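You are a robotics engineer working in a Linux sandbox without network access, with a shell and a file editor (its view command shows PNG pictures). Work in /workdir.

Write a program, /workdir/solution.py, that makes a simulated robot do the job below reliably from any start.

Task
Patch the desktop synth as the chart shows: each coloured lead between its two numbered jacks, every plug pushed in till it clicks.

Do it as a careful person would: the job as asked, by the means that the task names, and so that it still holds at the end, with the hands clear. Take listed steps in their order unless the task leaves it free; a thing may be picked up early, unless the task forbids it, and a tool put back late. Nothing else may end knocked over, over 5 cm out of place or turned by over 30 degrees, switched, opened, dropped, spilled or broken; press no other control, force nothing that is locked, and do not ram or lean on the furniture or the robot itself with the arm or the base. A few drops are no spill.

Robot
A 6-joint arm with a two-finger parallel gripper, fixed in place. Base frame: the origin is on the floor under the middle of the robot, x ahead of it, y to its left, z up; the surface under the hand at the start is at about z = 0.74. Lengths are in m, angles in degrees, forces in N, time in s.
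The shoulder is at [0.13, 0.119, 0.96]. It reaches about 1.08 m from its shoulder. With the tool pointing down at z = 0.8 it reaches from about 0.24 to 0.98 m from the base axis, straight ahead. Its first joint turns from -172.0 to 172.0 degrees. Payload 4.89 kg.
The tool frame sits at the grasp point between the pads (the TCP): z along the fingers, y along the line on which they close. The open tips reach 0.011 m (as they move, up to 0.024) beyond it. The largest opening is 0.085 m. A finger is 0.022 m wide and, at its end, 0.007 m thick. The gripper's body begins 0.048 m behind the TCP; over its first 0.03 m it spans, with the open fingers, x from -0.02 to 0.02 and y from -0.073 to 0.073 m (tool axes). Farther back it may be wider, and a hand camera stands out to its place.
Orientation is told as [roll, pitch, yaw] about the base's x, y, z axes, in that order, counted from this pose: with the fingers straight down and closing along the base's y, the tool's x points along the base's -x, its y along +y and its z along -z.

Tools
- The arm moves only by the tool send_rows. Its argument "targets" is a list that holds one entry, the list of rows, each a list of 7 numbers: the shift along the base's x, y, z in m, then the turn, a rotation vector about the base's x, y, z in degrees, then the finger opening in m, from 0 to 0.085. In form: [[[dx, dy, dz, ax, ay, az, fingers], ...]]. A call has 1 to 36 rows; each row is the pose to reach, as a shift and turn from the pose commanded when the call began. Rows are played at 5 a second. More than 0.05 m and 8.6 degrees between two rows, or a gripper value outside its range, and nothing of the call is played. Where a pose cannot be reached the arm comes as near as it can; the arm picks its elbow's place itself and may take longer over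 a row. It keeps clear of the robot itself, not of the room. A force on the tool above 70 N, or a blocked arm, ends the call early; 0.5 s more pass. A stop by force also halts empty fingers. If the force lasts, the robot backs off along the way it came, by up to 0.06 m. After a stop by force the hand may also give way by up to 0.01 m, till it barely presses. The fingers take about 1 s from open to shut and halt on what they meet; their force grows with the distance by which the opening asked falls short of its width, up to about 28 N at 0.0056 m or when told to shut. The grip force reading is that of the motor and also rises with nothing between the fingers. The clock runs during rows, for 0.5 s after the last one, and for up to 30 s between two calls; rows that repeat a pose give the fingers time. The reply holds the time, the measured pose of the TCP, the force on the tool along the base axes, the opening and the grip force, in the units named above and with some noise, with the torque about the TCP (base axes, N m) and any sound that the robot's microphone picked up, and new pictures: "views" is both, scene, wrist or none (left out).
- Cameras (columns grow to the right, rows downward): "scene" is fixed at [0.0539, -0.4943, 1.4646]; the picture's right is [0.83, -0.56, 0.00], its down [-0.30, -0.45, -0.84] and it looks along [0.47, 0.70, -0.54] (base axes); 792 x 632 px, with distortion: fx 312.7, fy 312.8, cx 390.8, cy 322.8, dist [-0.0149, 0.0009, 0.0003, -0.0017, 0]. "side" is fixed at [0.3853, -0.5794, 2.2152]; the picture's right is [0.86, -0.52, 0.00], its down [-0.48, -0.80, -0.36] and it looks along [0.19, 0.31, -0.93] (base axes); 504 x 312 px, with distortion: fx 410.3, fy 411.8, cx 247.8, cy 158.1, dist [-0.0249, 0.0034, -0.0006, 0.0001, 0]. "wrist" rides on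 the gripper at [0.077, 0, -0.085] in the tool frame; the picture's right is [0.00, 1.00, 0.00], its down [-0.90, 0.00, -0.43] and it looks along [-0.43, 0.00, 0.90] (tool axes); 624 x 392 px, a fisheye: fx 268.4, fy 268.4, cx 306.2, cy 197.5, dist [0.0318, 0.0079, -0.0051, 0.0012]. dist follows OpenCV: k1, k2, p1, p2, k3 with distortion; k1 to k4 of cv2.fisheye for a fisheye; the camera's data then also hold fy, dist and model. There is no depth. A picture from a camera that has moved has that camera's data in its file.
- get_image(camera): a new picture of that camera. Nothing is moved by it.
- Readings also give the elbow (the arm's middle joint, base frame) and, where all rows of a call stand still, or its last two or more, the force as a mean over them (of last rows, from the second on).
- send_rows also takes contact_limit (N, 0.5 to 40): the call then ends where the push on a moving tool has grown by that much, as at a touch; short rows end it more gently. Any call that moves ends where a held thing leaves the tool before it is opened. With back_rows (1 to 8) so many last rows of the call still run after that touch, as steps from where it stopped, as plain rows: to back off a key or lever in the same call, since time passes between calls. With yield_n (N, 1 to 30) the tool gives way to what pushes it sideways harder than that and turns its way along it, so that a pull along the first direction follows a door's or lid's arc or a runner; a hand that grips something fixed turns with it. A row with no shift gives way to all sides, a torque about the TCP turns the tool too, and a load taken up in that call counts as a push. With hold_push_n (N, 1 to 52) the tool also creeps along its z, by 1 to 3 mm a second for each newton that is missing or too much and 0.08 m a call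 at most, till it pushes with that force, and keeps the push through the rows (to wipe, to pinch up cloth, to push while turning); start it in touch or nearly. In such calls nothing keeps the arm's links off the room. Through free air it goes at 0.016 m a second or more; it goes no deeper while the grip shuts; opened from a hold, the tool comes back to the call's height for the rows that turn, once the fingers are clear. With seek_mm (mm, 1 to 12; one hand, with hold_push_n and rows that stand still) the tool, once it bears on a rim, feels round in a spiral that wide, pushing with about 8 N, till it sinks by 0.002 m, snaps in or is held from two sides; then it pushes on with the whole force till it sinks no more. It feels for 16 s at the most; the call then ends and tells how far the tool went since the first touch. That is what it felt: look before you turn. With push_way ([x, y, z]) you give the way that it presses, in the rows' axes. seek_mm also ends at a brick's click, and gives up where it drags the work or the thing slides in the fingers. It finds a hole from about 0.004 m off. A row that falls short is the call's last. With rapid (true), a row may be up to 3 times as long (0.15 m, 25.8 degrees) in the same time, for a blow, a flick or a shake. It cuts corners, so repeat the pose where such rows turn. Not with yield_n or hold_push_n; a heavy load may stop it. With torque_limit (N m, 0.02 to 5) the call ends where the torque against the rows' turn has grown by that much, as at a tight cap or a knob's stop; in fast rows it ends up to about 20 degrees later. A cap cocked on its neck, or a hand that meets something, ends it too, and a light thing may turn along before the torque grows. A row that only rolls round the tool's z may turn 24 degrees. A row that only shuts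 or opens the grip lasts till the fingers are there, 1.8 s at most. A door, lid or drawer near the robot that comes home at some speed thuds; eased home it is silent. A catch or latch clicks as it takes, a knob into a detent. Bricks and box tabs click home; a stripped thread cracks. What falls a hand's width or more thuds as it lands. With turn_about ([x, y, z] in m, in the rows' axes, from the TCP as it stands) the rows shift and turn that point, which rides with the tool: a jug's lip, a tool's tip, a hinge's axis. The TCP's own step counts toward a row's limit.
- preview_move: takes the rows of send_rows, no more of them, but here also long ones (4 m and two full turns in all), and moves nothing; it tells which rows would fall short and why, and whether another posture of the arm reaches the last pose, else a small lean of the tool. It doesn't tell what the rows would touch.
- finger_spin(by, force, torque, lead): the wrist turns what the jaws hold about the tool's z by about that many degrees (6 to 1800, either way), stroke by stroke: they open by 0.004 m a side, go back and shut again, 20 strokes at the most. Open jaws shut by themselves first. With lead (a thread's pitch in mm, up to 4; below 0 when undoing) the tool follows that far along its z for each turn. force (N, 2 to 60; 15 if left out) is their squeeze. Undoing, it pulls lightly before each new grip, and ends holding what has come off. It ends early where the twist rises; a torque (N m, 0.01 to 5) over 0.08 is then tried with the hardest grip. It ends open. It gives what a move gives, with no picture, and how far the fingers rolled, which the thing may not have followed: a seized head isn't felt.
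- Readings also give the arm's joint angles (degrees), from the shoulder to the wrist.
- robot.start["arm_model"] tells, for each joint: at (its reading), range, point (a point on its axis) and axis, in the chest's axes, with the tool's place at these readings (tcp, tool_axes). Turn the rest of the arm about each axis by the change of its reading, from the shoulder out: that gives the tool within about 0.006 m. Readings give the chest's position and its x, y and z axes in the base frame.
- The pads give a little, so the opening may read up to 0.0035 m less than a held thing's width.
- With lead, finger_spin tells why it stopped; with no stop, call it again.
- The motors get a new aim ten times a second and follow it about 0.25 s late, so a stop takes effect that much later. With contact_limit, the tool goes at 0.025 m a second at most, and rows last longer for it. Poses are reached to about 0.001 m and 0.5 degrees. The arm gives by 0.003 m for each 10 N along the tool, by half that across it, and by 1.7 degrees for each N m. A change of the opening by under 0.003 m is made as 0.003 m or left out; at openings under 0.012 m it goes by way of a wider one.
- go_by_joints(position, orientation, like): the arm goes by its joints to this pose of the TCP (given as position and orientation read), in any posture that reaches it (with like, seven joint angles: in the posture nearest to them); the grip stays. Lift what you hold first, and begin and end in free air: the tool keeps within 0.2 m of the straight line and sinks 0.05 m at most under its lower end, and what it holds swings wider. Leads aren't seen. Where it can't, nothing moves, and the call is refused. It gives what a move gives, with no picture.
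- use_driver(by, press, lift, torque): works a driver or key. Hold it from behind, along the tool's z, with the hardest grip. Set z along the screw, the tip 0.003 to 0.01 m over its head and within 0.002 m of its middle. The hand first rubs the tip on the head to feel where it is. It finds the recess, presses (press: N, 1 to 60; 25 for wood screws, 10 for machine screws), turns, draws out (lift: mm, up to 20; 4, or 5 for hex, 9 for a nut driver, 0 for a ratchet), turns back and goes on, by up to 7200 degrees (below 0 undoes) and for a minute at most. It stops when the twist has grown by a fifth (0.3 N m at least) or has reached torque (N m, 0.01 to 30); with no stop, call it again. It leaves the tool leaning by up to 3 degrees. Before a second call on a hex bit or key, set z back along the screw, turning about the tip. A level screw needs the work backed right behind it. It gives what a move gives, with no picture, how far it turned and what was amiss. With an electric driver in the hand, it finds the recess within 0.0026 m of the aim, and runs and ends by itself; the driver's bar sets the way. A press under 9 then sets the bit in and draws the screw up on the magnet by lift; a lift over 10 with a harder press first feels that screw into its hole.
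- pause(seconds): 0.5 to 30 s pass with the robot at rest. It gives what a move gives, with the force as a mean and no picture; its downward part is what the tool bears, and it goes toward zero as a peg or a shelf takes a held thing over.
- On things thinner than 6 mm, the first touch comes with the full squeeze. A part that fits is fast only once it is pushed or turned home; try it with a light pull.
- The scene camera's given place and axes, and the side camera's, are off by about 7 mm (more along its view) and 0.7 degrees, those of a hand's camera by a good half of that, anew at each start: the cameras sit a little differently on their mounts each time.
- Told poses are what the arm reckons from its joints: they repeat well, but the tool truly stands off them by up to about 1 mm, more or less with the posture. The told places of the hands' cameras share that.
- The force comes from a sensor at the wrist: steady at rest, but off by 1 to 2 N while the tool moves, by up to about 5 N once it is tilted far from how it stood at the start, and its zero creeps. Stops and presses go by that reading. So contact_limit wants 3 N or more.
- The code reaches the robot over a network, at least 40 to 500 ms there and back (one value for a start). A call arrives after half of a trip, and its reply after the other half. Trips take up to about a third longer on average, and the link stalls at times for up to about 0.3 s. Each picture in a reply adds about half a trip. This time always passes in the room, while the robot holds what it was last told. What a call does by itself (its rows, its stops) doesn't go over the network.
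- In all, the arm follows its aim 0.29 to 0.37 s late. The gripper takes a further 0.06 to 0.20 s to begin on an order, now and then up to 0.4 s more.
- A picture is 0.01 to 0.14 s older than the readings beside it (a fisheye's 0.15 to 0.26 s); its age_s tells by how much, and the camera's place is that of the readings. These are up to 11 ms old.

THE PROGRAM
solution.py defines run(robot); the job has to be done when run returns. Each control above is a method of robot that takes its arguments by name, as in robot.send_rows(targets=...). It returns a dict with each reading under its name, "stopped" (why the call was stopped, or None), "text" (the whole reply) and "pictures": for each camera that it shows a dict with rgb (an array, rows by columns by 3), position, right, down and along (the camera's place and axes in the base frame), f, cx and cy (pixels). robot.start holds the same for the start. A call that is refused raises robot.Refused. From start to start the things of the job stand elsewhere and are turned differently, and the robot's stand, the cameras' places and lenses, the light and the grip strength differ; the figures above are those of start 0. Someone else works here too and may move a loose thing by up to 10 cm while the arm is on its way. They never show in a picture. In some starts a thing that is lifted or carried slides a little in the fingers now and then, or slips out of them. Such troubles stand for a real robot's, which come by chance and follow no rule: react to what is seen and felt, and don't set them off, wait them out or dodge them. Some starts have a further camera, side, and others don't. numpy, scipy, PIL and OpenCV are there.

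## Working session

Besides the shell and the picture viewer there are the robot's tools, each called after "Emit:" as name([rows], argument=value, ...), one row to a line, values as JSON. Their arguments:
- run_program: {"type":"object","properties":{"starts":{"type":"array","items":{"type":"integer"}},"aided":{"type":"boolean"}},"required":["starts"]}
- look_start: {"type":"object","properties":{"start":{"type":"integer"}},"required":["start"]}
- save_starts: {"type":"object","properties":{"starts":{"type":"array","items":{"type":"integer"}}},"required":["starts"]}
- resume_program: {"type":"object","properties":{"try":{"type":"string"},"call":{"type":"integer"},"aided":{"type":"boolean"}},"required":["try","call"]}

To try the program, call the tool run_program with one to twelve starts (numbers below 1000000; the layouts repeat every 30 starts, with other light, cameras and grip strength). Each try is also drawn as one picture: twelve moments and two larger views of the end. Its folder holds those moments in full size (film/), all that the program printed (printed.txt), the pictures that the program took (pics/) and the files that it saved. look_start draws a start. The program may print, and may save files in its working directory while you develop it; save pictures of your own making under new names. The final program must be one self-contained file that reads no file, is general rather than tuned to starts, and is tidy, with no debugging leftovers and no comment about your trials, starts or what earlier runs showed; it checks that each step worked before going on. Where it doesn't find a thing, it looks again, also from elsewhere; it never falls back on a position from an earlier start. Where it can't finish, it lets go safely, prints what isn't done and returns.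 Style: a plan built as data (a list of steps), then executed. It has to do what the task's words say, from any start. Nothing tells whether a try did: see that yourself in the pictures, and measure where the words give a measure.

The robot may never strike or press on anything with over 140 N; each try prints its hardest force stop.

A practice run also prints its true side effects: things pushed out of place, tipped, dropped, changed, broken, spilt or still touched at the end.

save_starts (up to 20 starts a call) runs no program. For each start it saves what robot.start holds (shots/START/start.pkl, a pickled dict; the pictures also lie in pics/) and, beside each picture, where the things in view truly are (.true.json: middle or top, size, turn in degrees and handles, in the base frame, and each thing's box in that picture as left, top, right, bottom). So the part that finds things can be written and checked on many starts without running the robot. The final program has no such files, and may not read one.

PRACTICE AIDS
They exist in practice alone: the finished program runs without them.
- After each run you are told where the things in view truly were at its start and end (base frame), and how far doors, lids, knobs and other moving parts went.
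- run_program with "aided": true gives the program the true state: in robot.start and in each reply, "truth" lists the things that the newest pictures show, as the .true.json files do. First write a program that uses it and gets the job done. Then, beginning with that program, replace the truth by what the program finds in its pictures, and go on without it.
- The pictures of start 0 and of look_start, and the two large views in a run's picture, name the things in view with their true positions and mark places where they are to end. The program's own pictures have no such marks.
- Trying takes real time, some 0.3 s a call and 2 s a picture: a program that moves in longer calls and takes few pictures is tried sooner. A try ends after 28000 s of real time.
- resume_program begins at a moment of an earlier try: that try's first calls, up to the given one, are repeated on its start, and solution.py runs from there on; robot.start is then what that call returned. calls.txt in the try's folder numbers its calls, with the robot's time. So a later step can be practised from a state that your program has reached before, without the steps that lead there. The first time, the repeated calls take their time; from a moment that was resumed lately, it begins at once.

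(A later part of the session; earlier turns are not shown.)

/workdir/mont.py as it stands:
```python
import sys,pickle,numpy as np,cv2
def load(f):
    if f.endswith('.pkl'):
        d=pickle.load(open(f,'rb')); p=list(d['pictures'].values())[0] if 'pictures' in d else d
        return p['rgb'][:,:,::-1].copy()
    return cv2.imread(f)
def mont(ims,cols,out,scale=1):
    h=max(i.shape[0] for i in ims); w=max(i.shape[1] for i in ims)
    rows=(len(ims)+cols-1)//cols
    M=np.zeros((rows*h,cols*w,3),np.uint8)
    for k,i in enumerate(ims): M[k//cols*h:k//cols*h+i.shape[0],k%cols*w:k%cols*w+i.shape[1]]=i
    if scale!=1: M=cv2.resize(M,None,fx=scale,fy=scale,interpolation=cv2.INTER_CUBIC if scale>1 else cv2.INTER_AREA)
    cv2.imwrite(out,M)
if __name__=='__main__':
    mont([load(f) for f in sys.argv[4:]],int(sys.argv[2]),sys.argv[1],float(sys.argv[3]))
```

```bash
cd /workdir; for s in 1 2 3 5 9 11; do echo "## $s"; grep -n -B1 "STOP" runs/011_start$s/log.txt | grep -A0 -B1 -v "changed by as much\|it sank\|^--" | grep -B1 "STOP" | grep -v "changed by as much\|it sank\|^--" | cut -c1-230 | head -12; done
```

```text
## 1
22-20 t=50.7 _new_patch.insert  [-54.9 204.   -0.7] 0.2 8.1 -0.1 F [-0.4  0.2 -0.4] w 0.0133     red off [-0.8 -0.1 -2.4] yaw 1 rise -1 
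44-40 t=91.1 _new_patch.insert  [-55.  136.1   0.2] -0.0 8.1 -0.1 F [0. 0. 0.] w 0.0129     red off [-0.7  0.5  0.1] yaw -1 rise -2 
68-62 t=144.7 _new_patch.insert  [-54.9 102.   -0.2] 0.2 7.8 0.1 F [-0.4  0.  -0.2] w 0.0139     yellow off [0.6 0.3 0.1] yaw -0 rise -1 
78-   true yellow [(array([-80., -63., -52.]), -53, 0)]
79:71 t=165.9 _new_patch.pick.look  [ -52.1 -100.5   37.2] -52.8 -0.0 0.2 F [-1.8  0.8  1.5] w 0.0847 STOP stopped in row 10: the force on the tool passed its limit at 70 N (the    PIC
80-   true yellow [(array([-80., -63., -52.]), -53, 0)]
81:73 t=167.4 _new_patch.pick.look  [-57.1 -94.9  30.2] -55.9 6.7 4.6 F [0.1 0.7 0.4] w 0.0493 STOP stopped in row 3: the force on the tool passed its limit at 102 N (the    PIC
122-112 t=249.4 _new_patch.insert  [-54.9  68.2  -0.4] 0.1 8.0 0.0 F [-0.2  0.   0. ] w 0.0139     blue off [-0.9  0.   0.7] yaw 0 rise -2 
132-   true blue [(array([-86., -93., -52.]), -53, 0)]
133:121 t=270.9 _new_patch.pick.look  [ -58.8 -129.8   32.5] -52.6 0.2 0.5 F [-21.8  11.2  50.2] w 0.0853 STOP stopped in row 11: the force on the tool passed its limit at 70 N (the    PIC
144-132 t=287.6 _new_patch.insert  [-55.  -33.8  -0. ] 0.2 7.9 -0.0 F [-0.2  0.2 -0.1] w 0.0129     blue off [-0.4  0.4  0.3] yaw -1 rise -2 
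198-182 t=393.0 _new_patch.insert  [ -55.  -135.8   -0.3] -0.2 7.9 0.2 F [ 0.1  0.2 -0.3] w 0.0129     green off [-0.   0.1 -0.4] yaw 0 rise -2 
## 2
42-38 t=84.0 _new_patch.insert  [-55.4 136.4  -0.4] 0.2 8.1 -0.2 F [-0.5  0.3 -0.3] w 0.0128     red off [-0.8  0.3 -0.3] yaw -1 rise -2 
66-60 t=137.8 _new_patch.insert  [-55.3 102.1   0.1] -0.0 8.1 0.0 F [-0.6  0.5 -0.4] w 0.014     yellow off [-0.6  0.3  0.2] yaw 0 rise -2 
88-80 t=176.2 _new_patch.insert  [-55.6  34.1   0.2] -0.1 8.1 -0.0 F [-0.4  0.5 -0.7] w 0.0128     yellow off [ 0.5 -0.4  0.1] yaw -1 rise -2 
112-102 t=231.9 _new_patch.insert  [-55.8  68.1   0.2] -0.2 7.8 0.0 F [-0.6 -0.1 -0.4] w 0.014     blue off [0.3 0.3 0.1] yaw 0 rise -2 
122-   true blue [(array([-80., -95., -53.]), -52, 0)]
123:111 t=253.0 _new_patch.pick.look  [ -52.  -130.5   39.9] -50.9 0.1 0.7 F [-1.1 -0.6  1.7] w 0.0852 STOP stopped in row 9: the force on the tool passed its limit at 70 N (the     PIC
124-   true blue [(array([-80., -95., -53.]), -52, 0)]
125:113 t=254.5 _new_patch.pick.look  [ -55.4 -121.9   31.9] -53.9 6.8 5.0 F [-0.3  0.2  0.3] w 0.0592 STOP stopped in row 3: the force on the tool passed its limit at 70 N (the     PIC
134-122 t=271.7 _new_patch.insert  [-54.6 -34.   -0.4] -0.3 8.3 0.1 F [-0.3  0.4 -0.7] w 0.0128     blue off [-0.8 -0.3 -0.3] yaw -1 rise -2 
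## 3
42-38 t=88.2 _new_patch.insert  [-55.3 135.6  -0.5] 0.3 8.1 -0.1 F [ 0.6  0.5 -0.1] w 0.0131     red off [-0.2  0.9  0.4] yaw -1 rise -2 
66-60 t=144.6 _new_patch.insert  [-54.5 101.9  -0.1] 0.2 8.1 -0.2 F [ 0.4  0.  -0.3] w 0.0141     yellow off [0.5 0.2 1. ] yaw -0 rise -2 
88-80 t=184.4 _new_patch.insert  [-54.5  33.7   0. ] 0.1 7.6 0.1 F [ 0.6  0.2 -0.8] w 0.0127     yellow off [ 0.6 -0.2  0.2] yaw -1 rise -3 
120-   true blue [(array([ -86., -100.,  -54.]), -55, 0)]
121:109 t=257.9 _new_patch.pick.look  [ -59.1 -137.2   32.8] -55.0 -0.0 0.3 F [-2.2 -0.2  2.4] w 0.0847 STOP stopped in row 10: the force on the tool passed its limit at 70 N (the    PIC
132-120 t=275.9 _new_patch.insert  [-55.2 -34.    0.1] -0.0 8.0 0.1 F [ 0.2 -0.5 -0.4] w 0.0127     blue off [ 0.3  0.5 -0.2] yaw -1 rise -2 
156-142 t=327.9 _new_patch.insert  [-55.1 -68.4   0. ] 0.2 8.1 -0.1 F [ 0.5 -0.6 -0.2] w 0.0141     green off [-0.3  0.5  0.9] yaw -0 rise -2 
178-162 t=371.4 _new_patch.insert  [ -55.2 -135.7   -0.6] -0.2 8.1 0.4 F [ 0.2 -0.4 -0.3] w 0.0127     green off [-0.1 -0.2  0.1] yaw 0 rise -1 
202-184 t=422.1 _new_patch.insert  [ -55.7 -101.9    0.1] 0.1 7.7 0.1 F [ 0.4 -0.2 -0.1] w 0.0141     white off [-0.2  0.   0.1] yaw -0 rise -3 
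224-204 t=465.9 _new_patch.insert  [ -54.7 -204.5    0. ] -0.1 7.9 -0.1 F [ 0.2 -0.6  0.2] w 0.0127     white off [ 0.5 -0.4 -0.1] yaw 0 rise -2 
## 5
30-   true red [(array([-94.,  40., -56.]), -59, 0)]
31:27 t=60.6 _new_patch.pick.look  [-71.    0.5  24. ] -58.8 0.1 0.5 F [-0.4  0.4  1.4] w 0.0846 STOP stopped in row 11: the force on the tool passed its limit at 70 N (the    PIC
72-   true yellow [(array([-78., -48., -56.]), -49, 0)]
73:65 t=133.8 _new_patch.pick.look  [-48.9 -82.4  42.6] -49.0 0.1 -0.1 F [0.7 0.6 0.3] w 0.085 STOP stopped in row 9: the force on the tool passed its limit at 70 N (the     PIC
74-   true yellow [(array([-78., -48., -56.]), -49, 0)]
75:67 t=134.9 _new_patch.pick.look  [-53.8 -73.5  30.9] -51.2 6.0 3.6 F [0.4 0.1 0. ] w 0.062 STOP stopped in row 3: the force on the tool passed its limit at 70 N (the     PIC
114-   true blue [(array([ -81., -105.,  -56.]), -55, 0)]
115:103 t=209.8 _new_patch.pick.look  [ -55.3 -142.7   33.7] -54.8 0.1 0.3 F [-0.9 -0.2  0.2] w 0.085 STOP stopped in row 11: the force on the tool passed its limit at 70 N (the    PIC
116-   true blue [(array([ -81., -105.,  -56.]), -55, 0)]
117:105 t=211.0 _new_patch.pick.look  [ -58.8 -136.1   26.7] -58.2 7.2 4.1 F [ 0.1 -1.  -0.2] w 0.0507 STOP stopped in row 3: the force on the tool passed its limit at 76 N (the     PIC
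## 9
8-   true red [(array([234., 470., -38.]), 0, 0), (array([235., 430., -38.]), 1, 0)]
9:7 t=19.2 _new_patch.pick.look  [279.6 470.   30.3] 0.2 -0.4 -0.2 F [-0.5 -2.8  4.8] w 0.0852 STOP stopped in row 9: the force on the tool passed its limit at 70 N (the     PIC
10-   true red [(array([234., 470., -38.]), 0, 0), (array([235., 430., -38.]), 1, 0)]
11:9 t=20.7 _new_patch.pick.look  [268.1 470.4  27.3] -0.6 3.2 1.9 F [ 0.   0.4 -1.2] w 0.05 STOP stopped in row 3: the force on the tool passed its limit at 70 N (the     PIC
32-   true red [(array([234., 470., -38.]), 0, 0), (array([235., 430., -38.]), 1, 0)]
33:27 t=52.4 _new_patch.pick.look  [279.4 471.4  31. ] -0.2 -0.2 -0.3 F [-0.3 -1.2  2.7] w 0.0852 STOP stopped in row 8: the force on the tool passed its limit at 70 N (the     PIC
34-   true red [(array([234., 470., -38.]), 0, 0), (array([235., 430., -38.]), 1, 0)]
35:29 t=53.8 _new_patch.pick.look  [268.8 471.   27.1] -1.4 3.9 2.0 F [-0.7  0.1 -0.9] w 0.0491 STOP stopped in row 3: the force on the tool passed its limit at 70 N (the     PIC
44-   true red [(array([234., 470., -38.]), 0, 0), (array([235., 430., -38.]), 1, 0)]
45:37 t=70.2 _new_patch.pick.look  [279.4 470.8  30.2] -0.1 -0.0 0.3 F [-0.8 -3.9  5.9] w 0.0848 STOP stopped in row 9: the force on the tool passed its limit at 70 N (the     PIC
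46-   true red [(array([234., 470., -38.]), 0, 0), (array([235., 430., -38.]), 1, 0)]
47:39 t=71.9 _new_patch.pick.look  [240.3 470.2  -2.6] -1.0 7.6 1.1 F [ 0.8 -6.1  3.3] w 0.0372 STOP stopped in row 4: the force on the tool passed its limit at 70 N (the     PIC
## 11
22-20 t=47.7 _new_patch.insert  [-54.6 204.1   0.5] 0.2 7.8 0.1 F [ 0.  -0.1 -0.2] w 0.0139     red off [-1.2 -0.3  0.2] yaw 0 rise -2 
32-   true red [(array([-78.,  43., -52.]), -52, 0)]
33:29 t=68.9 _new_patch.pick.look  [-50.3   6.3  38.5] -51.3 -0.0 0.8 F [-0.1 -0.7  0.7] w 0.0851 STOP stopped in row 9: the force on the tool passed its limit at 70 N (the     PIC
34-   true red [(array([-78.,  43., -52.]), -52, 0)]
35:31 t=70.0 _new_patch.pick.look  [-51.8  14.8  28.7] -53.8 3.5 4.7 F [-0.6  0.1 -1. ] w 0.0845 STOP stopped in row 3: the force on the tool passed its limit at 70 N (the     PIC
36-   true red [(array([-78.,  43., -52.]), -52, 0)]
45-41 t=94.5 _new_patch.insert  [-54.4 136.1  -0.8] -0.0 7.9 0.2 F [-0.1  0.4 -0.1] w 0.0129     red off [-2.6  0.2  0.5] yaw -1 rise -2 
79-73 t=160.4 _new_patch.insert  [-55.2 101.8   0.2] -0.2 7.8 0.2 F [ 0.3 -0.8 -0.1] w 0.0139     yellow off [-0.3  0.2  0.5] yaw 0 rise -2 
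89-   true yellow [(array([-73., -71., -52.]), -54, 0)]
90:82 t=180.9 _new_patch.pick.look  [ -47.1 -106.8   45.7] -52.4 0.3 0.3 F [-1.2 -0.8 -0.9] w 0.0851 STOP stopped in row 10: the force on the tool passed its limit at 70 N (the    PIC
91-   true yellow [(array([-73., -71., -52.]), -54, 0)]
92:84 t=182.0 _new_patch.pick.look  [ -49.4 -100.7   37.2] -52.6 2.2 0.8 F [-0.1 -0.2 -0.6] w 0.0795 STOP stopped in row 3: the force on the tool passed its limit at 70 N (the     PIC
```

```bash
cd /workdir && head -62 runs/011_start0/log.txt | cut -c1-220
```

```text
1 t=3.4 find_synth.look  [ 448.6 -186.   940. ] 0.1 14.9 0.0 F [-1.1  1.  -1. ] w 0.0852     PIC
2 t=5.9 find_synth.look  [ 439.5 -316.5  871.8] 21.6 18.1 15.0 F [-2.2  0.6 -0.1] w 0.0852     PIC
3 t=8.1 find_synth.look  [ 463.2 -197.2  852. ] -0.2 10.1 -0.2 F [-0.4  0.9 -0.4] w 0.0852     PIC
4 t=10.3 find_synth.look  [450.5 -77.1 872.1] -22.4 12.1 -15.0 F [ 1.   0.6 -0.7] w 0.0852     PIC
5 t=14.0 read_chart.look  [200.  280.7 200.2] -0.1 44.8 0.2 F [-1.9  3.6 -1. ] w 0.0852     PIC
===== red 1
6 t=16.8 _new_patch.pick._search.look  [249.8 360.  139.9] 0.1 -0.0 0.2 F [ 0.   0.2 -0.4] w 0.0852     PIC
   true red [(array([236., 469., -38.]), 0, 0), (array([236., 429., -38.]), 0, 0)]
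7 t=19.7 _new_patch.pick.look  [281.1 468.5  24. ] 0.6 0.1 0.7 F [-0.1 -0.7  3.5] w 0.0852     PIC
   true red [(array([236., 469., -38.]), 0, 0), (array([236., 429., -38.]), 0, 0)]
9 t=21.9 _new_patch.pick.look  [235.3 469.4  -7.9] 0.3 9.9 -0.4 F [-0.8  1.  -0.6] w 0.0284     PIC
   true red [(array([236., 469., -38.]), 0, 0), (array([236., 429., -38.]), 0, 0)]
10 t=23.9 _new_patch.pick cont [235.9 468.8 -32.4] 0.3 9.8 -0.4 F [-0.5  1.3 -0.5] w 0.0284     red off [-0.3  0.  -5.1] yaw 0 rise 0 
11 t=26.0 _new_patch.pick cont [236.1 468.6 -38. ] 0.3 9.8 -0.3 F [-0.9  1.4  0.2] w 0.0284 STOP stopped in row 6: the force on the tool changed by as much as was aske    red off [-0.5  0.3  0.5] yaw 0 rise 0 
12 t=27.0 _new_patch.pick  [235.7 468.9 -36.7] 0.3 9.8 -0.4 F [-0.4  1.1 -0.3] w 0.0284     red off [-0.1 -0.1 -0.8] yaw 0 rise 0 
13 t=28.9 _new_patch.pick.grip  [235.7 468.8 -36.8] 0.3 9.8 -0.4 F [-0.4  0.9 -0.2] w 0.014     red off [-0.1  0.  -0.7] yaw 0 rise 0 PIC
14 t=33.1 _new_patch.bring_lead  [235.7 468.8 399.8] 0.2 10.3 0.1 F [-0.7  1.2 -1.2] w 0.014     red off [-0.1  0.1 -0.3] yaw 0 rise 0 
15 t=40.4 _new_patch.bring_lead  [-70.2 -25.8 399.5] 59.9 10.1 -0.0 F [-1.2  1.  -0.5] w 0.014     red off [ 0.2 -0.3 -0. ] yaw -1 rise 0 
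16 t=45.9 _new_patch.bring_lead  [-70.6 211.9  48.4] 59.9 10.2 0.0 F [-1.5  0.5  0. ] w 0.014     red off [0.  0.5 0.1] yaw -1 rise 0 
18 t=48.7 _new_patch.insert  [-76.4 204.1  40.4] 0.3 9.9 0.0 F [-1.3  1.2 -0.5] w 0.014     red off [-0.7  0.3  0.1] yaw 0 rise 0 
19 t=50.8 _new_patch.insert  [-60.1 204.1  -0. ] -0.3 8.1 0.3 F [-0.3  0.8 -0.7] w 0.014     red off [-1.   0.4  0.2] yaw 1 rise -2 PIC
20 t=52.2 _new_patch.insert  [-54.8 204.1  -0. ] 0.3 7.8 -0.1 F [-0.5  0.5 -0.5] w 0.014     red off [-0.3  0.4  0.2] yaw 0 rise -2 
21 t=54.3 _new_patch.insert cont [-51.5 204.2   0.4] 0.3 7.8 -0.1 F [-0.5  0.3 -1.3] w 0.014 STOP stopped in row 7: the force on the tool changed by as much as was aske    red off [-0.6  0.3 -0.2] yaw 0 rise -2 
22 t=55.4 _new_patch.insert  [-52.8 204.    0.3] 0.3 7.8 -0.1 F [-0.5  0.5 -1.1] w 0.014     red off [-0.3 -0.5 -0.1] yaw 0 rise -2 
23 t=60.8 _new_patch.insert hold,seek,push [-34.6 204.2   1.3] -0.2 7.5 -0.4 F [-5.2  0.3  0.6] w 0.014 STOP stopped in row 6: it sank and bears again, or is held from two sides;     red off [-0.5 -0.3 -0.5] yaw -0 rise 
24 t=63.2 _new_patch.insert cont [-22.1 204.1   0.7] -0.2 7.0 -0.4 F [-10.    0.1   1.4] w 0.014   HEARD snap  red off [-1.  -0.1 -0.2] yaw -0 rise 0 
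25 t=64.3 _new_patch.insert  [-22.1 204.1   0.6] -0.2 7.2 -0.3 F [-0.2  0.8 -3.6] w 0.014     red off [-1.  -0.2 -0.2] yaw -0 rise 0 
26 t=66.0 _new_patch.insert.grip  [-22.1 203.9   1.7] -0.2 7.2 -0.3 F [-0.7  0.7 -1. ] w 0.0224     red off [-1.   0.  -1.3] yaw -0 rise 0 PIC
27 t=68.5 _new_patch.insert  [-50.1 204.2  59.1] 0.1 9.9 0.0 F [-0.7  1.1 -0.5] w 0.0224     PIC
===== red 3
28 t=70.9 _new_patch.pick._search.look  [-45.3 -16.3  80.5] -0.2 0.2 0.1 F [ 0.2 -0.7 -0.3] w 0.0848     PIC
   true red [(array([-94.,  48., -54.]), -57, 0)]
29 t=74.1 _new_patch.pick.look  [-69.6  11.1   7.1] -56.8 -0.2 0.0 F [ 0.2 -0.3 -0.5] w 0.0848     PIC
   true red [(array([-94.,  48., -54.]), -57, 0)]
31 t=76.2 _new_patch.pick.look  [-93.3  48.2 -23.7] -56.8 9.9 -0.3 F [ 0.   0.7 -0.5] w 0.0284     PIC
   true red [(array([-94.,  48., -54.]), -57, 0)]
32 t=78.1 _new_patch.pick cont [-93.5  48.2 -47.2] -56.8 10.3 -0.1 F [ 0.   0.2 -0.8] w 0.0284     red off [-0.2 -0.2 -6.3] yaw 0 rise 0 
33 t=80.2 _new_patch.pick cont [-93.7  48.5 -53.2] -56.8 10.3 -0.1 F [1.  0.6 0. ] w 0.0284 STOP stopped in row 7: the force on the tool changed by as much as was aske    red off [ 0.2 -0.2 -0.3] yaw 0 rise 0 
34 t=81.3 _new_patch.pick  [-93.7  48.3 -52.4] -56.8 10.3 -0.1 F [ 0.3  0.2 -0.3] w 0.0284     red off [ 0.  -0.1 -1.1] yaw 0 rise 0 
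35 t=83.4 _new_patch.pick.grip  [-93.7  48.2 -52.4] -56.3 10.3 -0.1 F [ 0.4  0.6 -0.6] w 0.0128     red off [-0.1 -0.4 -1.1] yaw 1 rise 0 PIC
36 t=85.2 _new_patch.bring_end  [-93.9  48.7  40.2] -56.3 10.3 -0.1 F [ 0.3  0.4 -1.1] w 0.0128     red off [ 0.4 -0.5 -0.7] yaw 1 rise 0 
38 t=88.0 _new_patch.insert  [-76.1 135.7  39.7] 0.1 10.0 -0.0 F [-0.1  1.5 -1.1] w 0.0128     red off [ 0.2 -0.3 -1.2] yaw 0 rise 0 
39 t=90.0 _new_patch.insert  [-60.1 135.7  -0.1] 0.1 7.8 0.1 F [-0.2  0.8 -0.9] w 0.0128     red off [ 0.3  0.1 -0.7] yaw -1 rise -2 PIC
40 t=91.5 _new_patch.insert  [-55.2 136.   -0.2] 0.1 7.8 0.1 F [-0.5  0.9 -0.6] w 0.0128     red off [ 0.4  0.8 -0.6] yaw -1 rise -2 
41 t=93.5 _new_patch.insert cont [-52.3 135.9   0.2] -0.1 7.5 0.0 F [-1.3  0.7 -0.6] w 0.0128 STOP stopped in row 6: the force on the tool changed by as much as was aske    red off [ 0.5 -0.  -0.8] yaw -1 rise -3 
42 t=94.6 _new_patch.insert  [-53.6 135.5   0.1] -0.1 8.1 0.2 F [-0.4  0.3 -0.6] w 0.0128     red off [-0.2  0.4 -0.9] yaw -1 rise -2 
43 t=102.2 _new_patch.insert hold,seek,push [-35.8 135.9   2.6] -0.3 6.4 0.2 F [-6.2  0.5  0.7] w 0.0128 STOP stopped in row 6: it sank and bears again, or is held from two sides;     red off [-0.   0.1 -0.5] yaw -0 rise
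44 t=104.9 _new_patch.insert cont [-22.1 135.9   1.7] -0.4 5.6 0.2 F [-13.9  -1.4  -1. ] w 0.0128   HEARD snap  red off [-0.7  0.1 -0.9] yaw -0 rise -1 
45 t=105.9 _new_patch.insert  [-22.1 135.8   1.5] -0.3 6.0 0.2 F [-1.3  0.3 -4.2] w 0.0128     red off [-0.7 -0.2 -1. ] yaw 1 rise 0 
46 t=107.8 _new_patch.insert.grip  [-22.2 135.7   2.4] -0.3 6.5 -0.1 F [-0.5  0.5 -1.3] w 0.022     red off [-0.7 -0.  -1.9] yaw 1 rise 0 PIC
47 t=110.2 _new_patch.insert  [-50.4 136.1  59.6] 0.1 10.1 0.2 F [-0.9  1.  -0.8] w 0.022     PIC
===== yellow 4
48 t=114.2 _new_patch.pick._search.look  [250.9 360.3 140.8] -0.1 0.1 0.1 F [ 0.2  0.2 -0.4] w 0.0852     PIC
   true yellow [(array([236., 389., -38.]), 0, 0), (array([236., 349., -38.]), 0, 0)]
49 t=116.6 _new_patch.pick.look  [280.5 388.7  22.6] 0.4 -0.2 0.0 F [ 0.8  0.2 -0.7] w 0.0852     PIC
   true yellow [(array([236., 389., -38.]), 0, 0), (array([236., 349., -38.]), 0, 0)]
51 t=118.8 _new_patch.pick.look  [235.9 388.7  -7.8] 0.5 10.0 -0.2 F [-0.5  1.  -0.4] w 0.0284     PIC
   true yellow [(array([236., 389., -38.]), 0, 0), (array([236., 349., -38.]), 0, 0)]
52 t=120.7 _new_patch.pick cont [235.7 389.  -32. ] 0.5 9.9 -0.2 F [-0.8  1.  -0.2] w 0.0284     yellow off [ 0.3 -0.1 -5.5] yaw -0 rise 0 
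53 t=123.1 _new_patch.pick cont [235.8 389.  -38. ] 0.5 9.9 -0.2 F [-0.3  1.   0.3] w 0.0284 STOP stopped in row 8: the force on the tool changed by as much as was aske    yellow off [ 0.2 -0.1  0.5] yaw -0 rise 0 
54 t=124.2 _new_patch.pick  [236.  389.  -36.9] 0.5 10.0 -0.2 F [-0.6  1.2  0.1] w 0.0284     yellow off [ 0.  -0.1 -0.6] yaw -0 rise 0 
55 t=126.1 _new_patch.pick.grip  [235.9 389.1 -36.9] 0.4 10.2 0.2 F [-0.4  1.1 -0.7] w 0.014     yellow off [ 0.1 -0.2 -0.6] yaw -0 rise 0 PIC
```

```bash
cd /workdir && sed -i 's/_new_patch\.//' runs/011_start*/log.txt; for s in 0 1 2 3 5 9 11 16; do echo "## $s"; awk '/=====/{h=$0; n=0} /true/{if(n++==0) print h, $0}' runs/011_start$s/log.txt | sed 's/array//g; s/===== //; s/   true [a-z]*//' | awk 'NR%2==0' | tr '\n' ';'; echo; grep "STOP" runs/011_start$s/log.txt | grep -v "changed by as much\|it sank\|passed its limit" | cut -c1-250;  grep "HEARD" runs/011_start$s/log.txt | grep -v "HEARD snap" | cut -c1-250; grep -c SHORT runs/011_start$s/log.txt; done
```

```text
## 0
red 3  [(([-94.,  48., -54.]), -57, 0)];yellow 6  [(([-97., -55., -54.]), -58, 0)];blue 8  [(([-92., -98., -54.]), -58, 0)];green 11  [(([-157., -245.,  -54.]), -139, 0)];white 13  [(([-135., -276.,  -54.]), -123, 0)];
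3
## 1
red 3  [(([-98.,  33., -52.]), -62, 0)];yellow 6  [(([-80., -63., -52.]), -53, 0)];blue 8  [(([-86., -93., -52.]), -53, 0)];green 11  [(([-158., -243.,  -52.]), -142, 0)];white 13  [(([-163., -269.,  -52.]), -145, -1)];
3
## 2
red 3  [(([-95.,  46., -53.]), -59, 0)];yellow 6  [(([-95., -62., -53.]), -60, 0)];blue 8  [(([-80., -95., -53.]), -52, 0)];green 11  [(([ -87., -255.,  -53.]), 112, 0)];
32
## 3
red 3  [(([-97.,  49., -54.]), -57, 0)];yellow 6  [(([-103.,  -57.,  -54.]), -61, 0)];blue 8  [(([ -86., -100.,  -54.]), -55, 0)];green 11  [(([-132., -264.,  -54.]), -122, 0)];white 13  [(([-167., -279.,  -54.]), -139, 0)];
6
## 5
red 3  [(([-94.,  40., -56.]), -59, 0)];yellow 6  [(([-78., -48., -56.]), -49, 0)];blue 8  [(([ -81., -105.,  -56.]), -55, 0)];green 11  [(([-175., -220.,  -56.]), -157, 0)];
40
## 9

0
## 11
red 3  [(([-78.,  43., -52.]), -52, 0)];yellow 6  [(([-73., -71., -52.]), -54, 0)];blue 8  [(([-105., -105.,  -52.]), -63, 0)];green 11  [(([-158.,  -64., -220.]), 102, -88)];
0
## 16
red 3  [(([-122.,   48.,  -57.]), -67, 0)];
24
```

```bash
cd /workdir && grep -A22 "===== green 9" runs/011_start11/log.txt | cut -c1-200 | tail -16; echo; grep -A14 "===== white 10" runs/011_start5/log.txt | cut -c1-200; echo;  grep -A14 "===== red 3" runs/011_start16/log.txt | cut -c1-200; echo;  grep -A14 "===== green 11" runs/011_start2/log.txt | cut -c1-200
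```

```text
153 t=327.8 pick cont [ 240.  -304.8  -30.1] 0.2 10.2 -0.1 F [-0.2 -0.4 -0.2] w 0.0277     green off [-0.2  0.3 -5.8] yaw 0 rise 0 
154 t=330.1 pick cont [ 239.4 -304.7  -37.1] 0.2 10.1 -0.1 F [-0.2 -0.6  0.1] w 0.0277 STOP stopped in row 9: the force on the tool changed by as much as was aske    green off [0.5 0.2 1.2] yaw 0 rise
155 t=331.0 pick  [ 239.5 -304.7  -37.1] 0.2 10.2 -0.1 F [-0.2 -0.5 -0.1] w 0.0277     green off [0.3 0.2 1.2] yaw 0 rise 0 
156 t=332.9 pick.grip  [ 239.6 -304.6  -36.4] 0.2 10.2 -0.1 F [ 0.  -0.1 -0.5] w 0.0139     green off [0.2 0.2 0.5] yaw 0 rise 0 PIC
157 t=336.6 bring_lead  [ 239.4 -304.4  399. ] 0.1 9.9 0.4 F [ 1.   0.2 -1.7] w 0.0139     green off [ 0.4 -0.1  0.1] yaw 0 rise 0 
158 t=340.9 bring_lead  [ -69.3 -298.1  399.8] 60.1 9.9 0.2 F [ 0.5 -1.4 -0.9] w 0.0139     green off [-0.5  0.1  0.3] yaw 0 rise 0 
159 t=346.1 bring_lead  [-70.1 -60.2  47.9] 60.1 9.9 0.2 F [-0.2 -1.   0.5] w 0.0139     green off [ 0.2 -0.4  0.2] yaw 0 rise 0 
161 t=348.4 insert  [-76.2 -68.2  40.1] -0.0 9.9 0.2 F [ 0.1 -0.2 -0.4] w 0.0139     green off [ 0.7 -0.3  0. ] yaw 0 rise 0 
162 t=350.3 insert  [-59.4 -68.2  -0. ] 0.1 8.1 -0.0 F [ 0.4 -0.4 -0.8] w 0.0139     green off [0.1 0.4 0.8] yaw 0 rise -2 PIC
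163 t=351.4 insert  [-55.2 -67.9   0.1] 0.1 8.1 -0.0 F [ 0.3 -0.1  0. ] w 0.0139     green off [0.2 0.2 0.7] yaw 0 rise -2 
164 t=353.5 insert cont [-49.9 -67.9   0.2] 0.1 7.9 0.0 F [-0.8  0.4 -0.6] w 0.0139 STOP stopped in row 8: the force on the tool changed by as much as was aske    green off [-0.2 -0.5  0.5] yaw 0 rise
165 t=354.4 insert  [-52.  -67.6  -0.1] 0.1 7.9 0.0 F [ 0.1 -0.1  0.1] w 0.0139     green off [-0.2 -0.1  0.8] yaw 0 rise -2 
166 t=360.4 insert hold,seek,push [-38.3 -68.5   3.1] -0.5 7.4 -0.1 F [-3.6  3.3  0.2] w 0.0139 STOP stopped in row 6: it sank and bears again, or is held from two sides;     green off [ 0.3 -0.2  0.6
167 t=363.1 insert cont [-21.8 -68.7   1.8] -0.6 6.8 -0.1 F [-9.1  6.2 -2.1] w 0.0139     green off [ 0.7 -0.   0.6] yaw -0 rise -1 
168 t=363.9 insert  [-21.8 -68.7   1.6] -0.6 7.1 -0.1 F [-0.5 -0.6 -4.2] w 0.0139     green off [ 0.7 -0.   0.4] yaw -0 rise 0 
169 t=365.4 insert.grip  [-21.4 -68.5   3. ] -0.6 7.1 -0.1 F [ 0.2 -0.6 -1. ] w 0.0224     green off [ 0.3 -0.2 -1. ] yaw -0 rise 0 PIC

===== white 10
160 t=314.7 pick._search.look  [ 201.7 -290.4  140.1] 0.1 2.0 -0.0 F [0.  0.7 0.2] w 0.0846  SHORT   PIC
   true white [(array([ 235., -346.,  -40.]), 0, 0), (array([ 235., -386.,  -40.]), 0, 0)]
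161 t=315.6 pick.look  [ 202.3 -291.4  140.6] 0.1 2.1 -0.1 F [-0.2 -0.1  0.2] w 0.0846  SHORT   PIC
   true white [(array([ 235., -346.,  -40.]), 0, 0), (array([ 235., -386.,  -40.]), 0, 0)]
162 pick.reaches preview: short
163 pick.reaches preview: short
164 pick.reaches preview: short
165 t=317.3 pick.look  [ 203.1 -297.3  130.1] -0.0 2.7 0.6 F [-0.3 -0.1  0.7] w 0.0277  SHORT   PIC
   true white [(array([ 235., -346.,  -40.]), 0, 0), (array([ 235., -386.,  -40.]), 0, 0)]
166 t=318.6 pick cont [ 204.4 -302.6  119.3] -0.0 3.3 1.1 F [-0.8  0.7  0.8] w 0.0277  SHORT   
167 t=322.3 pick cont [ 205.6 -310.1  100.7] -0.1 4.5 2.3 F [ 0.2  0.4 -0.2] w 0.0277  SHORT   
168 t=323.1 pick  [ 205.7 -310.2  100.6] -0.1 4.5 2.3 F [0.1 0.6 0.1] w 0.0277     
169 t=324.8 pick.grip  [ 205.7 -310.1  100.6] -0.1 4.5 2.3 F [ 0.2  0.4 -0. ] w 0.0     PIC
170 t=326.7 pick.grip  [ 205.7 -310.1  100.6] -0.1 4.5 2.3 F [0.2 0.4 0. ] w 0.0281     

===== red 3
36 t=83.0 pick._search.look  [-45.5 -15.9  80. ] 0.3 0.2 -0.1 F [ 0.  -0.3  0.2] w 0.0852     PIC
   true red [(array([-122.,   48.,  -57.]), -67, 0)]
37 t=86.6 pick.look  [-104.9    7.     3. ] -67.2 -0.1 0.1 F [0.2 0.8 0.4] w 0.0852     PIC
   true red [(array([-122.,   48.,  -57.]), -67, 0)]
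38 pick.reaches preview: short
39 pick.reaches preview: short
40 pick.reaches preview: short
41 t=89.3 pick.look  [-110.    19.8   -6.4] -66.9 3.2 4.3 F [ 0.3  0.4 -0.5] w 0.028  SHORT   PIC
   true red [(array([-122.,   48.,  -57.]), -67, 0)]
42 t=90.5 pick cont [-110.    19.8   -6.4] -66.9 3.2 4.3 F [ 0.4  0.2 -0.3] w 0.028  SHORT   
43 t=92.0 pick cont [-110.    19.8   -6.4] -66.9 3.2 4.3 F [0.3 0.2 0. ] w 0.028  SHORT   
44 t=93.1 pick  [-110.3   19.7   -5.2] -66.9 3.2 4.3 F [ 0.   0.3 -0.6] w 0.028     
45 t=95.2 pick.grip  [-110.3   19.7   -5.2] -66.9 3.2 4.3 F [-0.   0.  -0.5] w 0.0     PIC
46 t=97.4 pick.grip  [-110.3   19.7   -5.2] -66.9 3.2 4.3 F [ 0.   0.  -0.5] w 0.028     

===== green 11
160 t=351.3 pick._search.look  [ -44.8 -287.8   79.9] 0.2 0.2 0.2 F [ 0.  -0.2 -0.3] w 0.0852     PIC
   true green [(array([ -87., -255.,  -53.]), 112, 0)]
161 t=356.3 pick.look  [ -79.8 -244.7   62.1] -145.8 0.2 0.2 F [ 0.2 -0.4 -0.2] w 0.0852     
162 t=360.1 pick.look  [-105.5 -214.5   28.3] 113.7 -0.0 -0.4 F [-0.1 -0.2  0.5] w 0.0852  SHORT   PIC
   true green [(array([ -87., -255.,  -53.]), 112, 0)]
163 pick.reaches preview: short
164 pick.reaches preview: short
165 pick.reaches preview: short
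166 t=361.9 pick.look  [-105.7 -218.4   24.4] 114.2 0.8 0.6 F [0.2 0.9 0. ] w 0.0296  SHORT   PIC
   true green [(array([ -87., -255.,  -53.]), 112, 0)]
167 t=363.4 pick cont [-105.1 -223.5   15.1] 114.7 1.8 1.7 F [-0.1  0.2  0.3] w 0.0276  SHORT   
168 t=366.2 pick cont [-104.5 -229.4    3.7] 115.1 3.2 3.4 F [0.4 0.2 0. ] w 0.0276  SHORT   
169 t=367.3 pick  [-104.4 -229.2    4.3] 115.1 3.2 3.4 F [ 0.1 -0.3 -0.3] w 0.0276     
170 t=369.3 pick.grip  [-104.4 -229.2    4.3] 115.1 3.2 3.4 F [-0.   0.  -0.2] w 0.0     PIC
```

```bash
cd /workdir && python3 mont.py v/a.png 2 1 runs/011_start9/006.pkl runs/011_start9/007.pkl runs/011_start9/039.pkl shots/9/pics/000_scene.png; python3 - <<'E'
import pickle,numpy as np
for i in (0,9,11):
    s=pickle.load(open(f'shots/{i}/start.pkl','rb')); print(s['arm_model'], s['chest position'])
E
sed -n 8,32p runs/011_start9/log.txt | cut -c1-170
```

```text
{'at': [-30.48, -4.73, 0.0, 92.47, 87.83, 89.99, -30.39], 'range': [[-170.0, 170.0], [-95.0, 112.0], [0.0, 0.0], [2.0, 164.0], [-66.0, 273.0], [-170.0, 170.0], [-175.0, 175.0]], 'point': [[0.06, 0.0, 0.0], [0.13, 0.1189, 0.0], [0.13, 0.1189, 0.0], [0.0334, 0.0238, 0.4236], [0.3709, -0.1749, 0.439], [0.4354, -0.0654, 0.439], [0.5217, -0.1162, 0.3391]], 'axis': [[0.0, 0.0, 1.0], [0.5072, 0.8618, 0.0], [0.0, 0.0, 0.0], [0.5072, 0.8618, 0.0], [-0.5072, -0.8618, 0.0], [-0.8618, 0.5072, -0.0015], [0.0014, -0.0006, -1.0]], 'slides': [False, False, False, False, False, False, False], 'tcp': [0.5219, -0.1163, 0.1971], 'tool_axes': [[-1.0, 0.0015, -0.0014], [0.0015, 1.0, -0.0006], [0.0014, -0.0006, -1.0]]} [0.0, 0.0, 0.9599]
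{'at': [-9.84, -9.04, 0.0, 103.54, 94.63, 89.98, -9.82], 'range': [[-170.0, 170.0], [-95.0, 112.0], [0.0, 0.0], [2.0, 164.0], [-66.0, 273.0], [-170.0, 170.0], [-175.0, 175.0]], 'point': [[0.06, 0.0, 0.0], [0.0836, 0.136, 0.0], [0.0836, 0.136, 0.0], [-0.0046, 0.0183, 0.4197], [0.3804, -0.0484, 0.389], [0.4021, 0.0767, 0.389], [0.5009, 0.0596, 0.2892]], 'axis': [[0.0, 0.0, 1.0], [0.1708, 0.9853, 0.0], [0.0, 0.0, 0.0], [0.1708, 0.9853, 0.0], [-0.1708, -0.9853, 0.0], [-0.9853, 0.1708, -0.0022], [0.0023, 0.0, -1.0]], 'slides': [False, False, False, False, False, False, False], 'tcp': [0.5012, 0.0596, 0.1472], 'tool_axes': [[-1.0, 0.0002, -0.0023], [0.0002, 1.0, 0.0], [0.0023, 0.0, -1.0]]} [0.0001, -0.0, 0.96]
{'at': [-98.06, 5.94, 0.0, 80.57, 86.52, 89.99, -98.07], 'range': [[-170.0, 170.0], [-95.0, 112.0], [0.0, 0.0], [2.0, 164.0], [-66.0, 273.0], [-170.0, 170.0], [-175.0, 175.0]], 'point': [[0.06, 0.0, 0.0], [0.1966, -0.0194, 0.0], [0.1966, -0.0194, 0.0], [0.0608, -0.0446, 0.4227], [0.0059, -0.432, 0.4465], [0.1316, -0.4498, 0.4465], [0.1176, -0.5488, 0.3465]], 'axis': [[0.0, 0.0, 1.0], [0.9901, -0.1403, 0.0], [0.0, 0.0, 0.0], [0.9901, -0.1403, 0.0], [-0.9901, 0.1403, 0.0], [0.1403, 0.9901, 0.0001], [0.0003, 0.0, -1.0]], 'slides': [False, False, False, False, False, False, False], 'tcp': [0.1177, -0.5488, 0.2045], 'tool_axes': [[-1.0, -0.0001, -0.0003], [-0.0001, 1.0, 0.0], [0.0003, 0.0, -1.0]]} [-0.0, 0.0, 0.9599]
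   true red [(array([234., 470., -38.]), 0, 0), (array([235., 430., -38.]), 1, 0)]
7 t=19.2 pick.look  [279.6 470.   30.3] 0.2 -0.4 -0.2 F [-0.5 -2.8  4.8] w 0.0852 STOP stopped in row 9: the force on the tool passed its limit at 70 N (the     PIC
   true red [(array([234., 470., -38.]), 0, 0), (array([235., 430., -38.]), 1, 0)]
9 t=20.7 pick.look  [268.1 470.4  27.3] -0.6 3.2 1.9 F [ 0.   0.4 -1.2] w 0.05 STOP stopped in row 3: the force on the tool passed its limit at 70 N (the     PIC
   true red [(array([234., 470., -38.]), 0, 0), (array([235., 430., -38.]), 1, 0)]
10 t=23.7 pick cont [247.8 469.7  -8.1] -0.5 7.6 0.9 F [-0.6 -1.7 -1.8] w 0.0275 STOP stopped in row 5: the force on the tool changed by as much as was aske    
11 t=24.9 pick cont [247.5 469.2  -8.5] -0.4 7.9 0.5 F [ 0.2 -0.1 -1.3] w 0.0275 STOP stopped in row 3: the force on the tool changed by as much as was aske    red off [-
12 t=26.0 pick  [247.6 469.2  -7.4] -0.5 7.9 0.5 F [-0.3 -0.1 -1.3] w 0.0275     
13 t=27.9 pick.grip  [247.6 469.2  -7.4] -0.4 7.9 0.5 F [-0.1  0.3 -0.9] w 0.0     PIC
14 t=30.0 pick.grip  [247.6 469.2  -7.4] -0.4 7.9 0.5 F [-0.1  0.4 -0.9] w 0.0281     
15 t=31.1 pick  [235.4 469.3  -6.8] -0.2 9.8 0.3 F [ 3.8 -5.3  0.2] w 0.0275     
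16 t=33.9 pick._search.look  [250.3 360.5 139.9] 0.1 0.3 -0.3 F [-0.2  0.3  0.2] w 0.0852     PIC
   true red [(array([234., 470., -38.]), 0, 0), (array([235., 430., -38.]), 1, 0)]
17 t=36.7 pick.look  [279.9 472.   28.4] 0.3 0.3 1.6 F [-1.4 -0.6  9.7] w 0.0852     PIC
   true red [(array([234., 470., -38.]), 0, 0), (array([235., 430., -38.]), 1, 0)]
19 t=38.6 pick.look  [234.6 468.5  -9.9] -0.4 9.5 -0.1 F [ 1.8 -4.5  1.7] w 0.0284     PIC
   true red [(array([234., 470., -38.]), 0, 0), (array([235., 430., -38.]), 1, 0)]
20 t=39.9 pick cont [234.2 468.9 -12.9] -0.1 9.5 0.1 F [-0.6 -2.3 -2. ] w 0.0281 STOP stopped in row 2: the force on the tool changed by as much as was aske    
21 t=41.0 pick cont [234.7 468.8 -12.6] 0.0 9.8 0.1 F [ 1.2 -3.1 -1.4] w 0.0284 STOP stopped in row 2: the force on the tool changed by as much as was aske    
22 t=42.1 pick  [234.8 468.6 -12.4] 0.2 9.8 -0.1 F [ 0.1 -6.2 -1.7] w 0.0281     
23 t=44.0 pick.grip  [234.7 470.1 -11.7] -0.2 9.7 -0.8 F [-0.1 -1.2 -0.4] w 0.0     PIC
24 t=46.1 pick.grip  [234.8 467.8 -13.5] -0.1 9.7 -0.6 F [ 0.3 -4.8 -3. ] w 0.0272     
25 t=47.2 pick  [234.6 468.9  -9.5] -0.1 10.1 0.1 F [ 1.9 -9.  -5.4] w 0.0269     
26 t=50.0 pick._search.look  [249.4 360.8 140.6] 0.1 0.1 -0.1 F [-0.4  0.4  0. ] w 0.0852     PIC
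   true red [(array([234., 470., -38.]), 0, 0), (array([235., 430., -38.]), 1, 0)]
```

View /workdir/v/a.png

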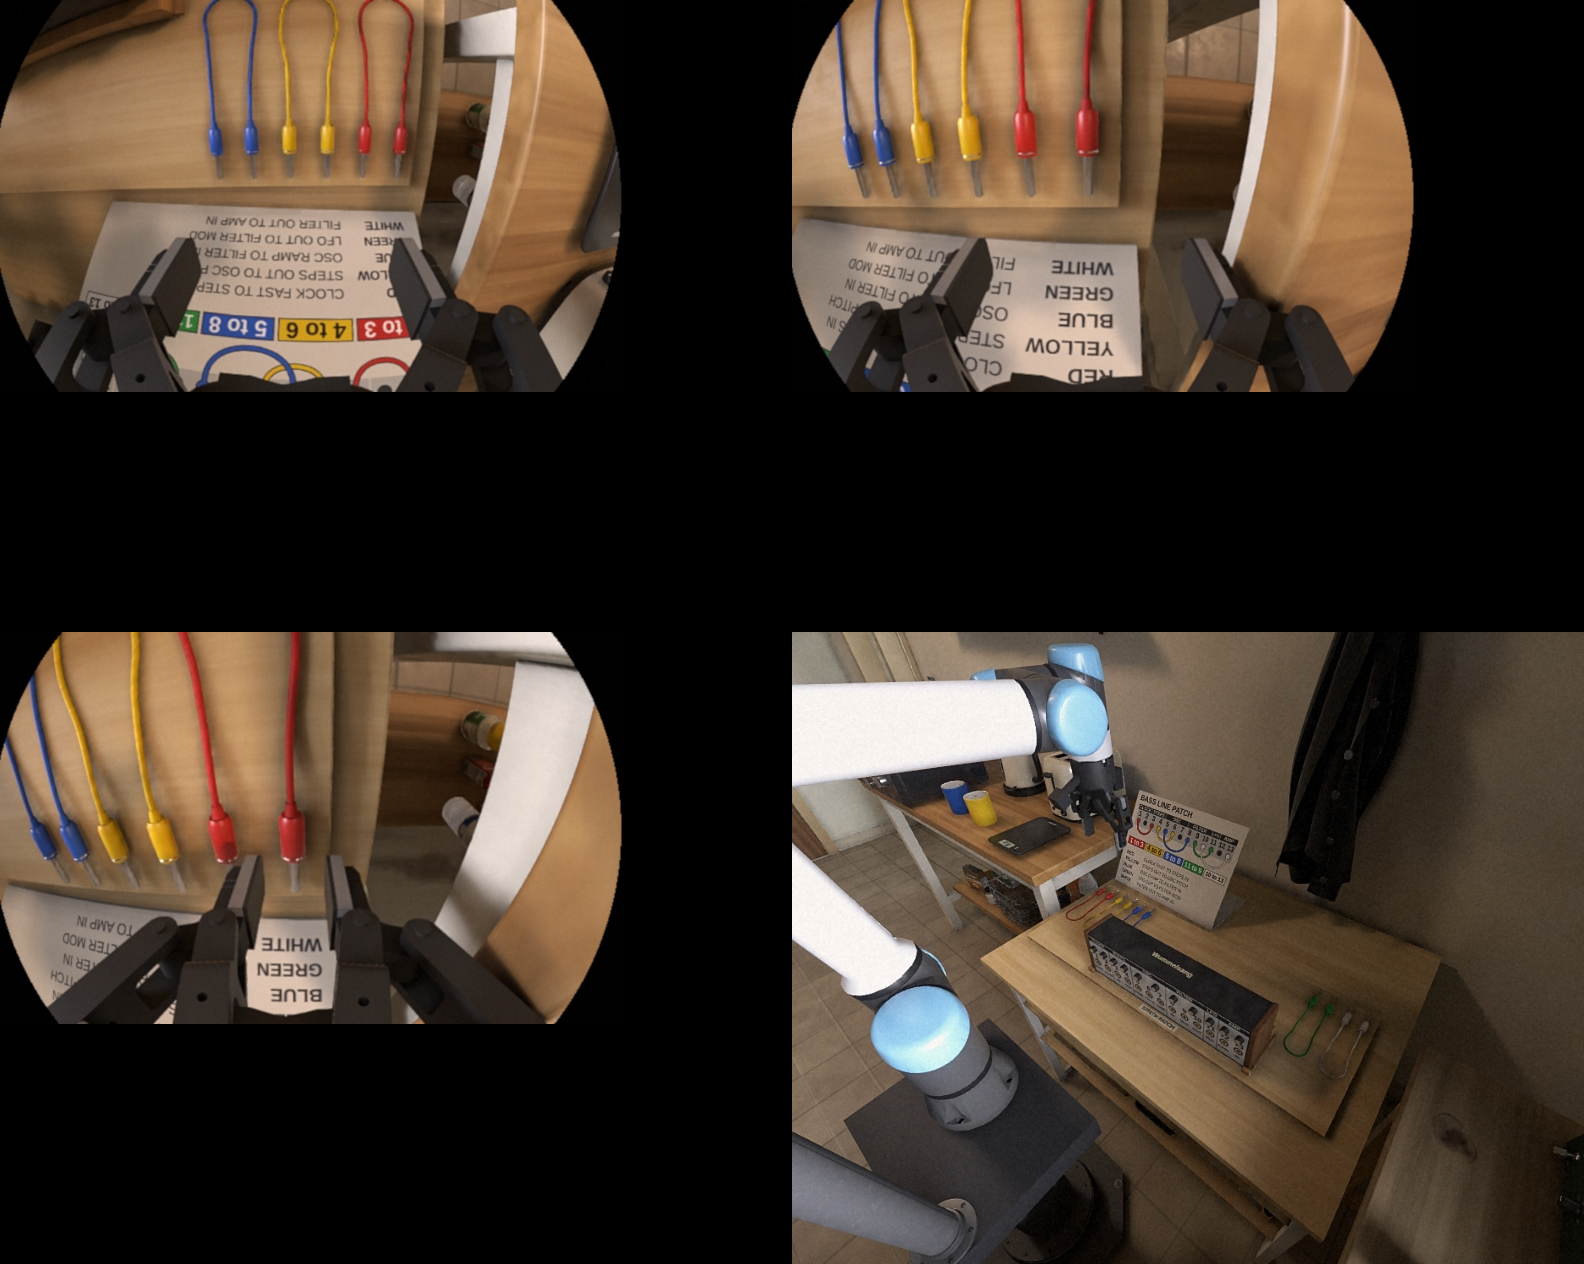

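```bash
cd /workdir && cat > data.py <<'E'
import pickle,glob,numpy as np
def load(run,pred=lambda d:True):
    for f in sorted(glob.glob(f'/workdir/runs/{run}/[0-9]*.pkl')):
        d=pickle.load(open(f,'rb')); d['file']=f; d['tag']=d['tag'].replace('_new_patch.','')
        if pred(d): yield d
E
python3 - <<'E'
from data import *
from mont import mont
ims=[]
for s in (0,1,3,5):
    for d in load(f'011_start{s}',lambda d:d['tag']=='insert'):
        ims.append(d['pictures']['wrist']['rgb'][205:365,266:346,::-1])
    print(len(ims))
ims=[]
for s in (0,1,3,11):
    ds=[d for d in load(f'011_start{s}',lambda d:d['tag']=='insert' and d['width']<0.02)]
    ims+=[d['pictures']['wrist']['rgb'][200:360,256:356,::-1] for d in ds[:10]]+[np.zeros((160,100,3),np.uint8)]*(10-len(ds[:10]))
mont(ims,10,'v/a.png',1.7)
E
```

```text
20
40
60
76
```

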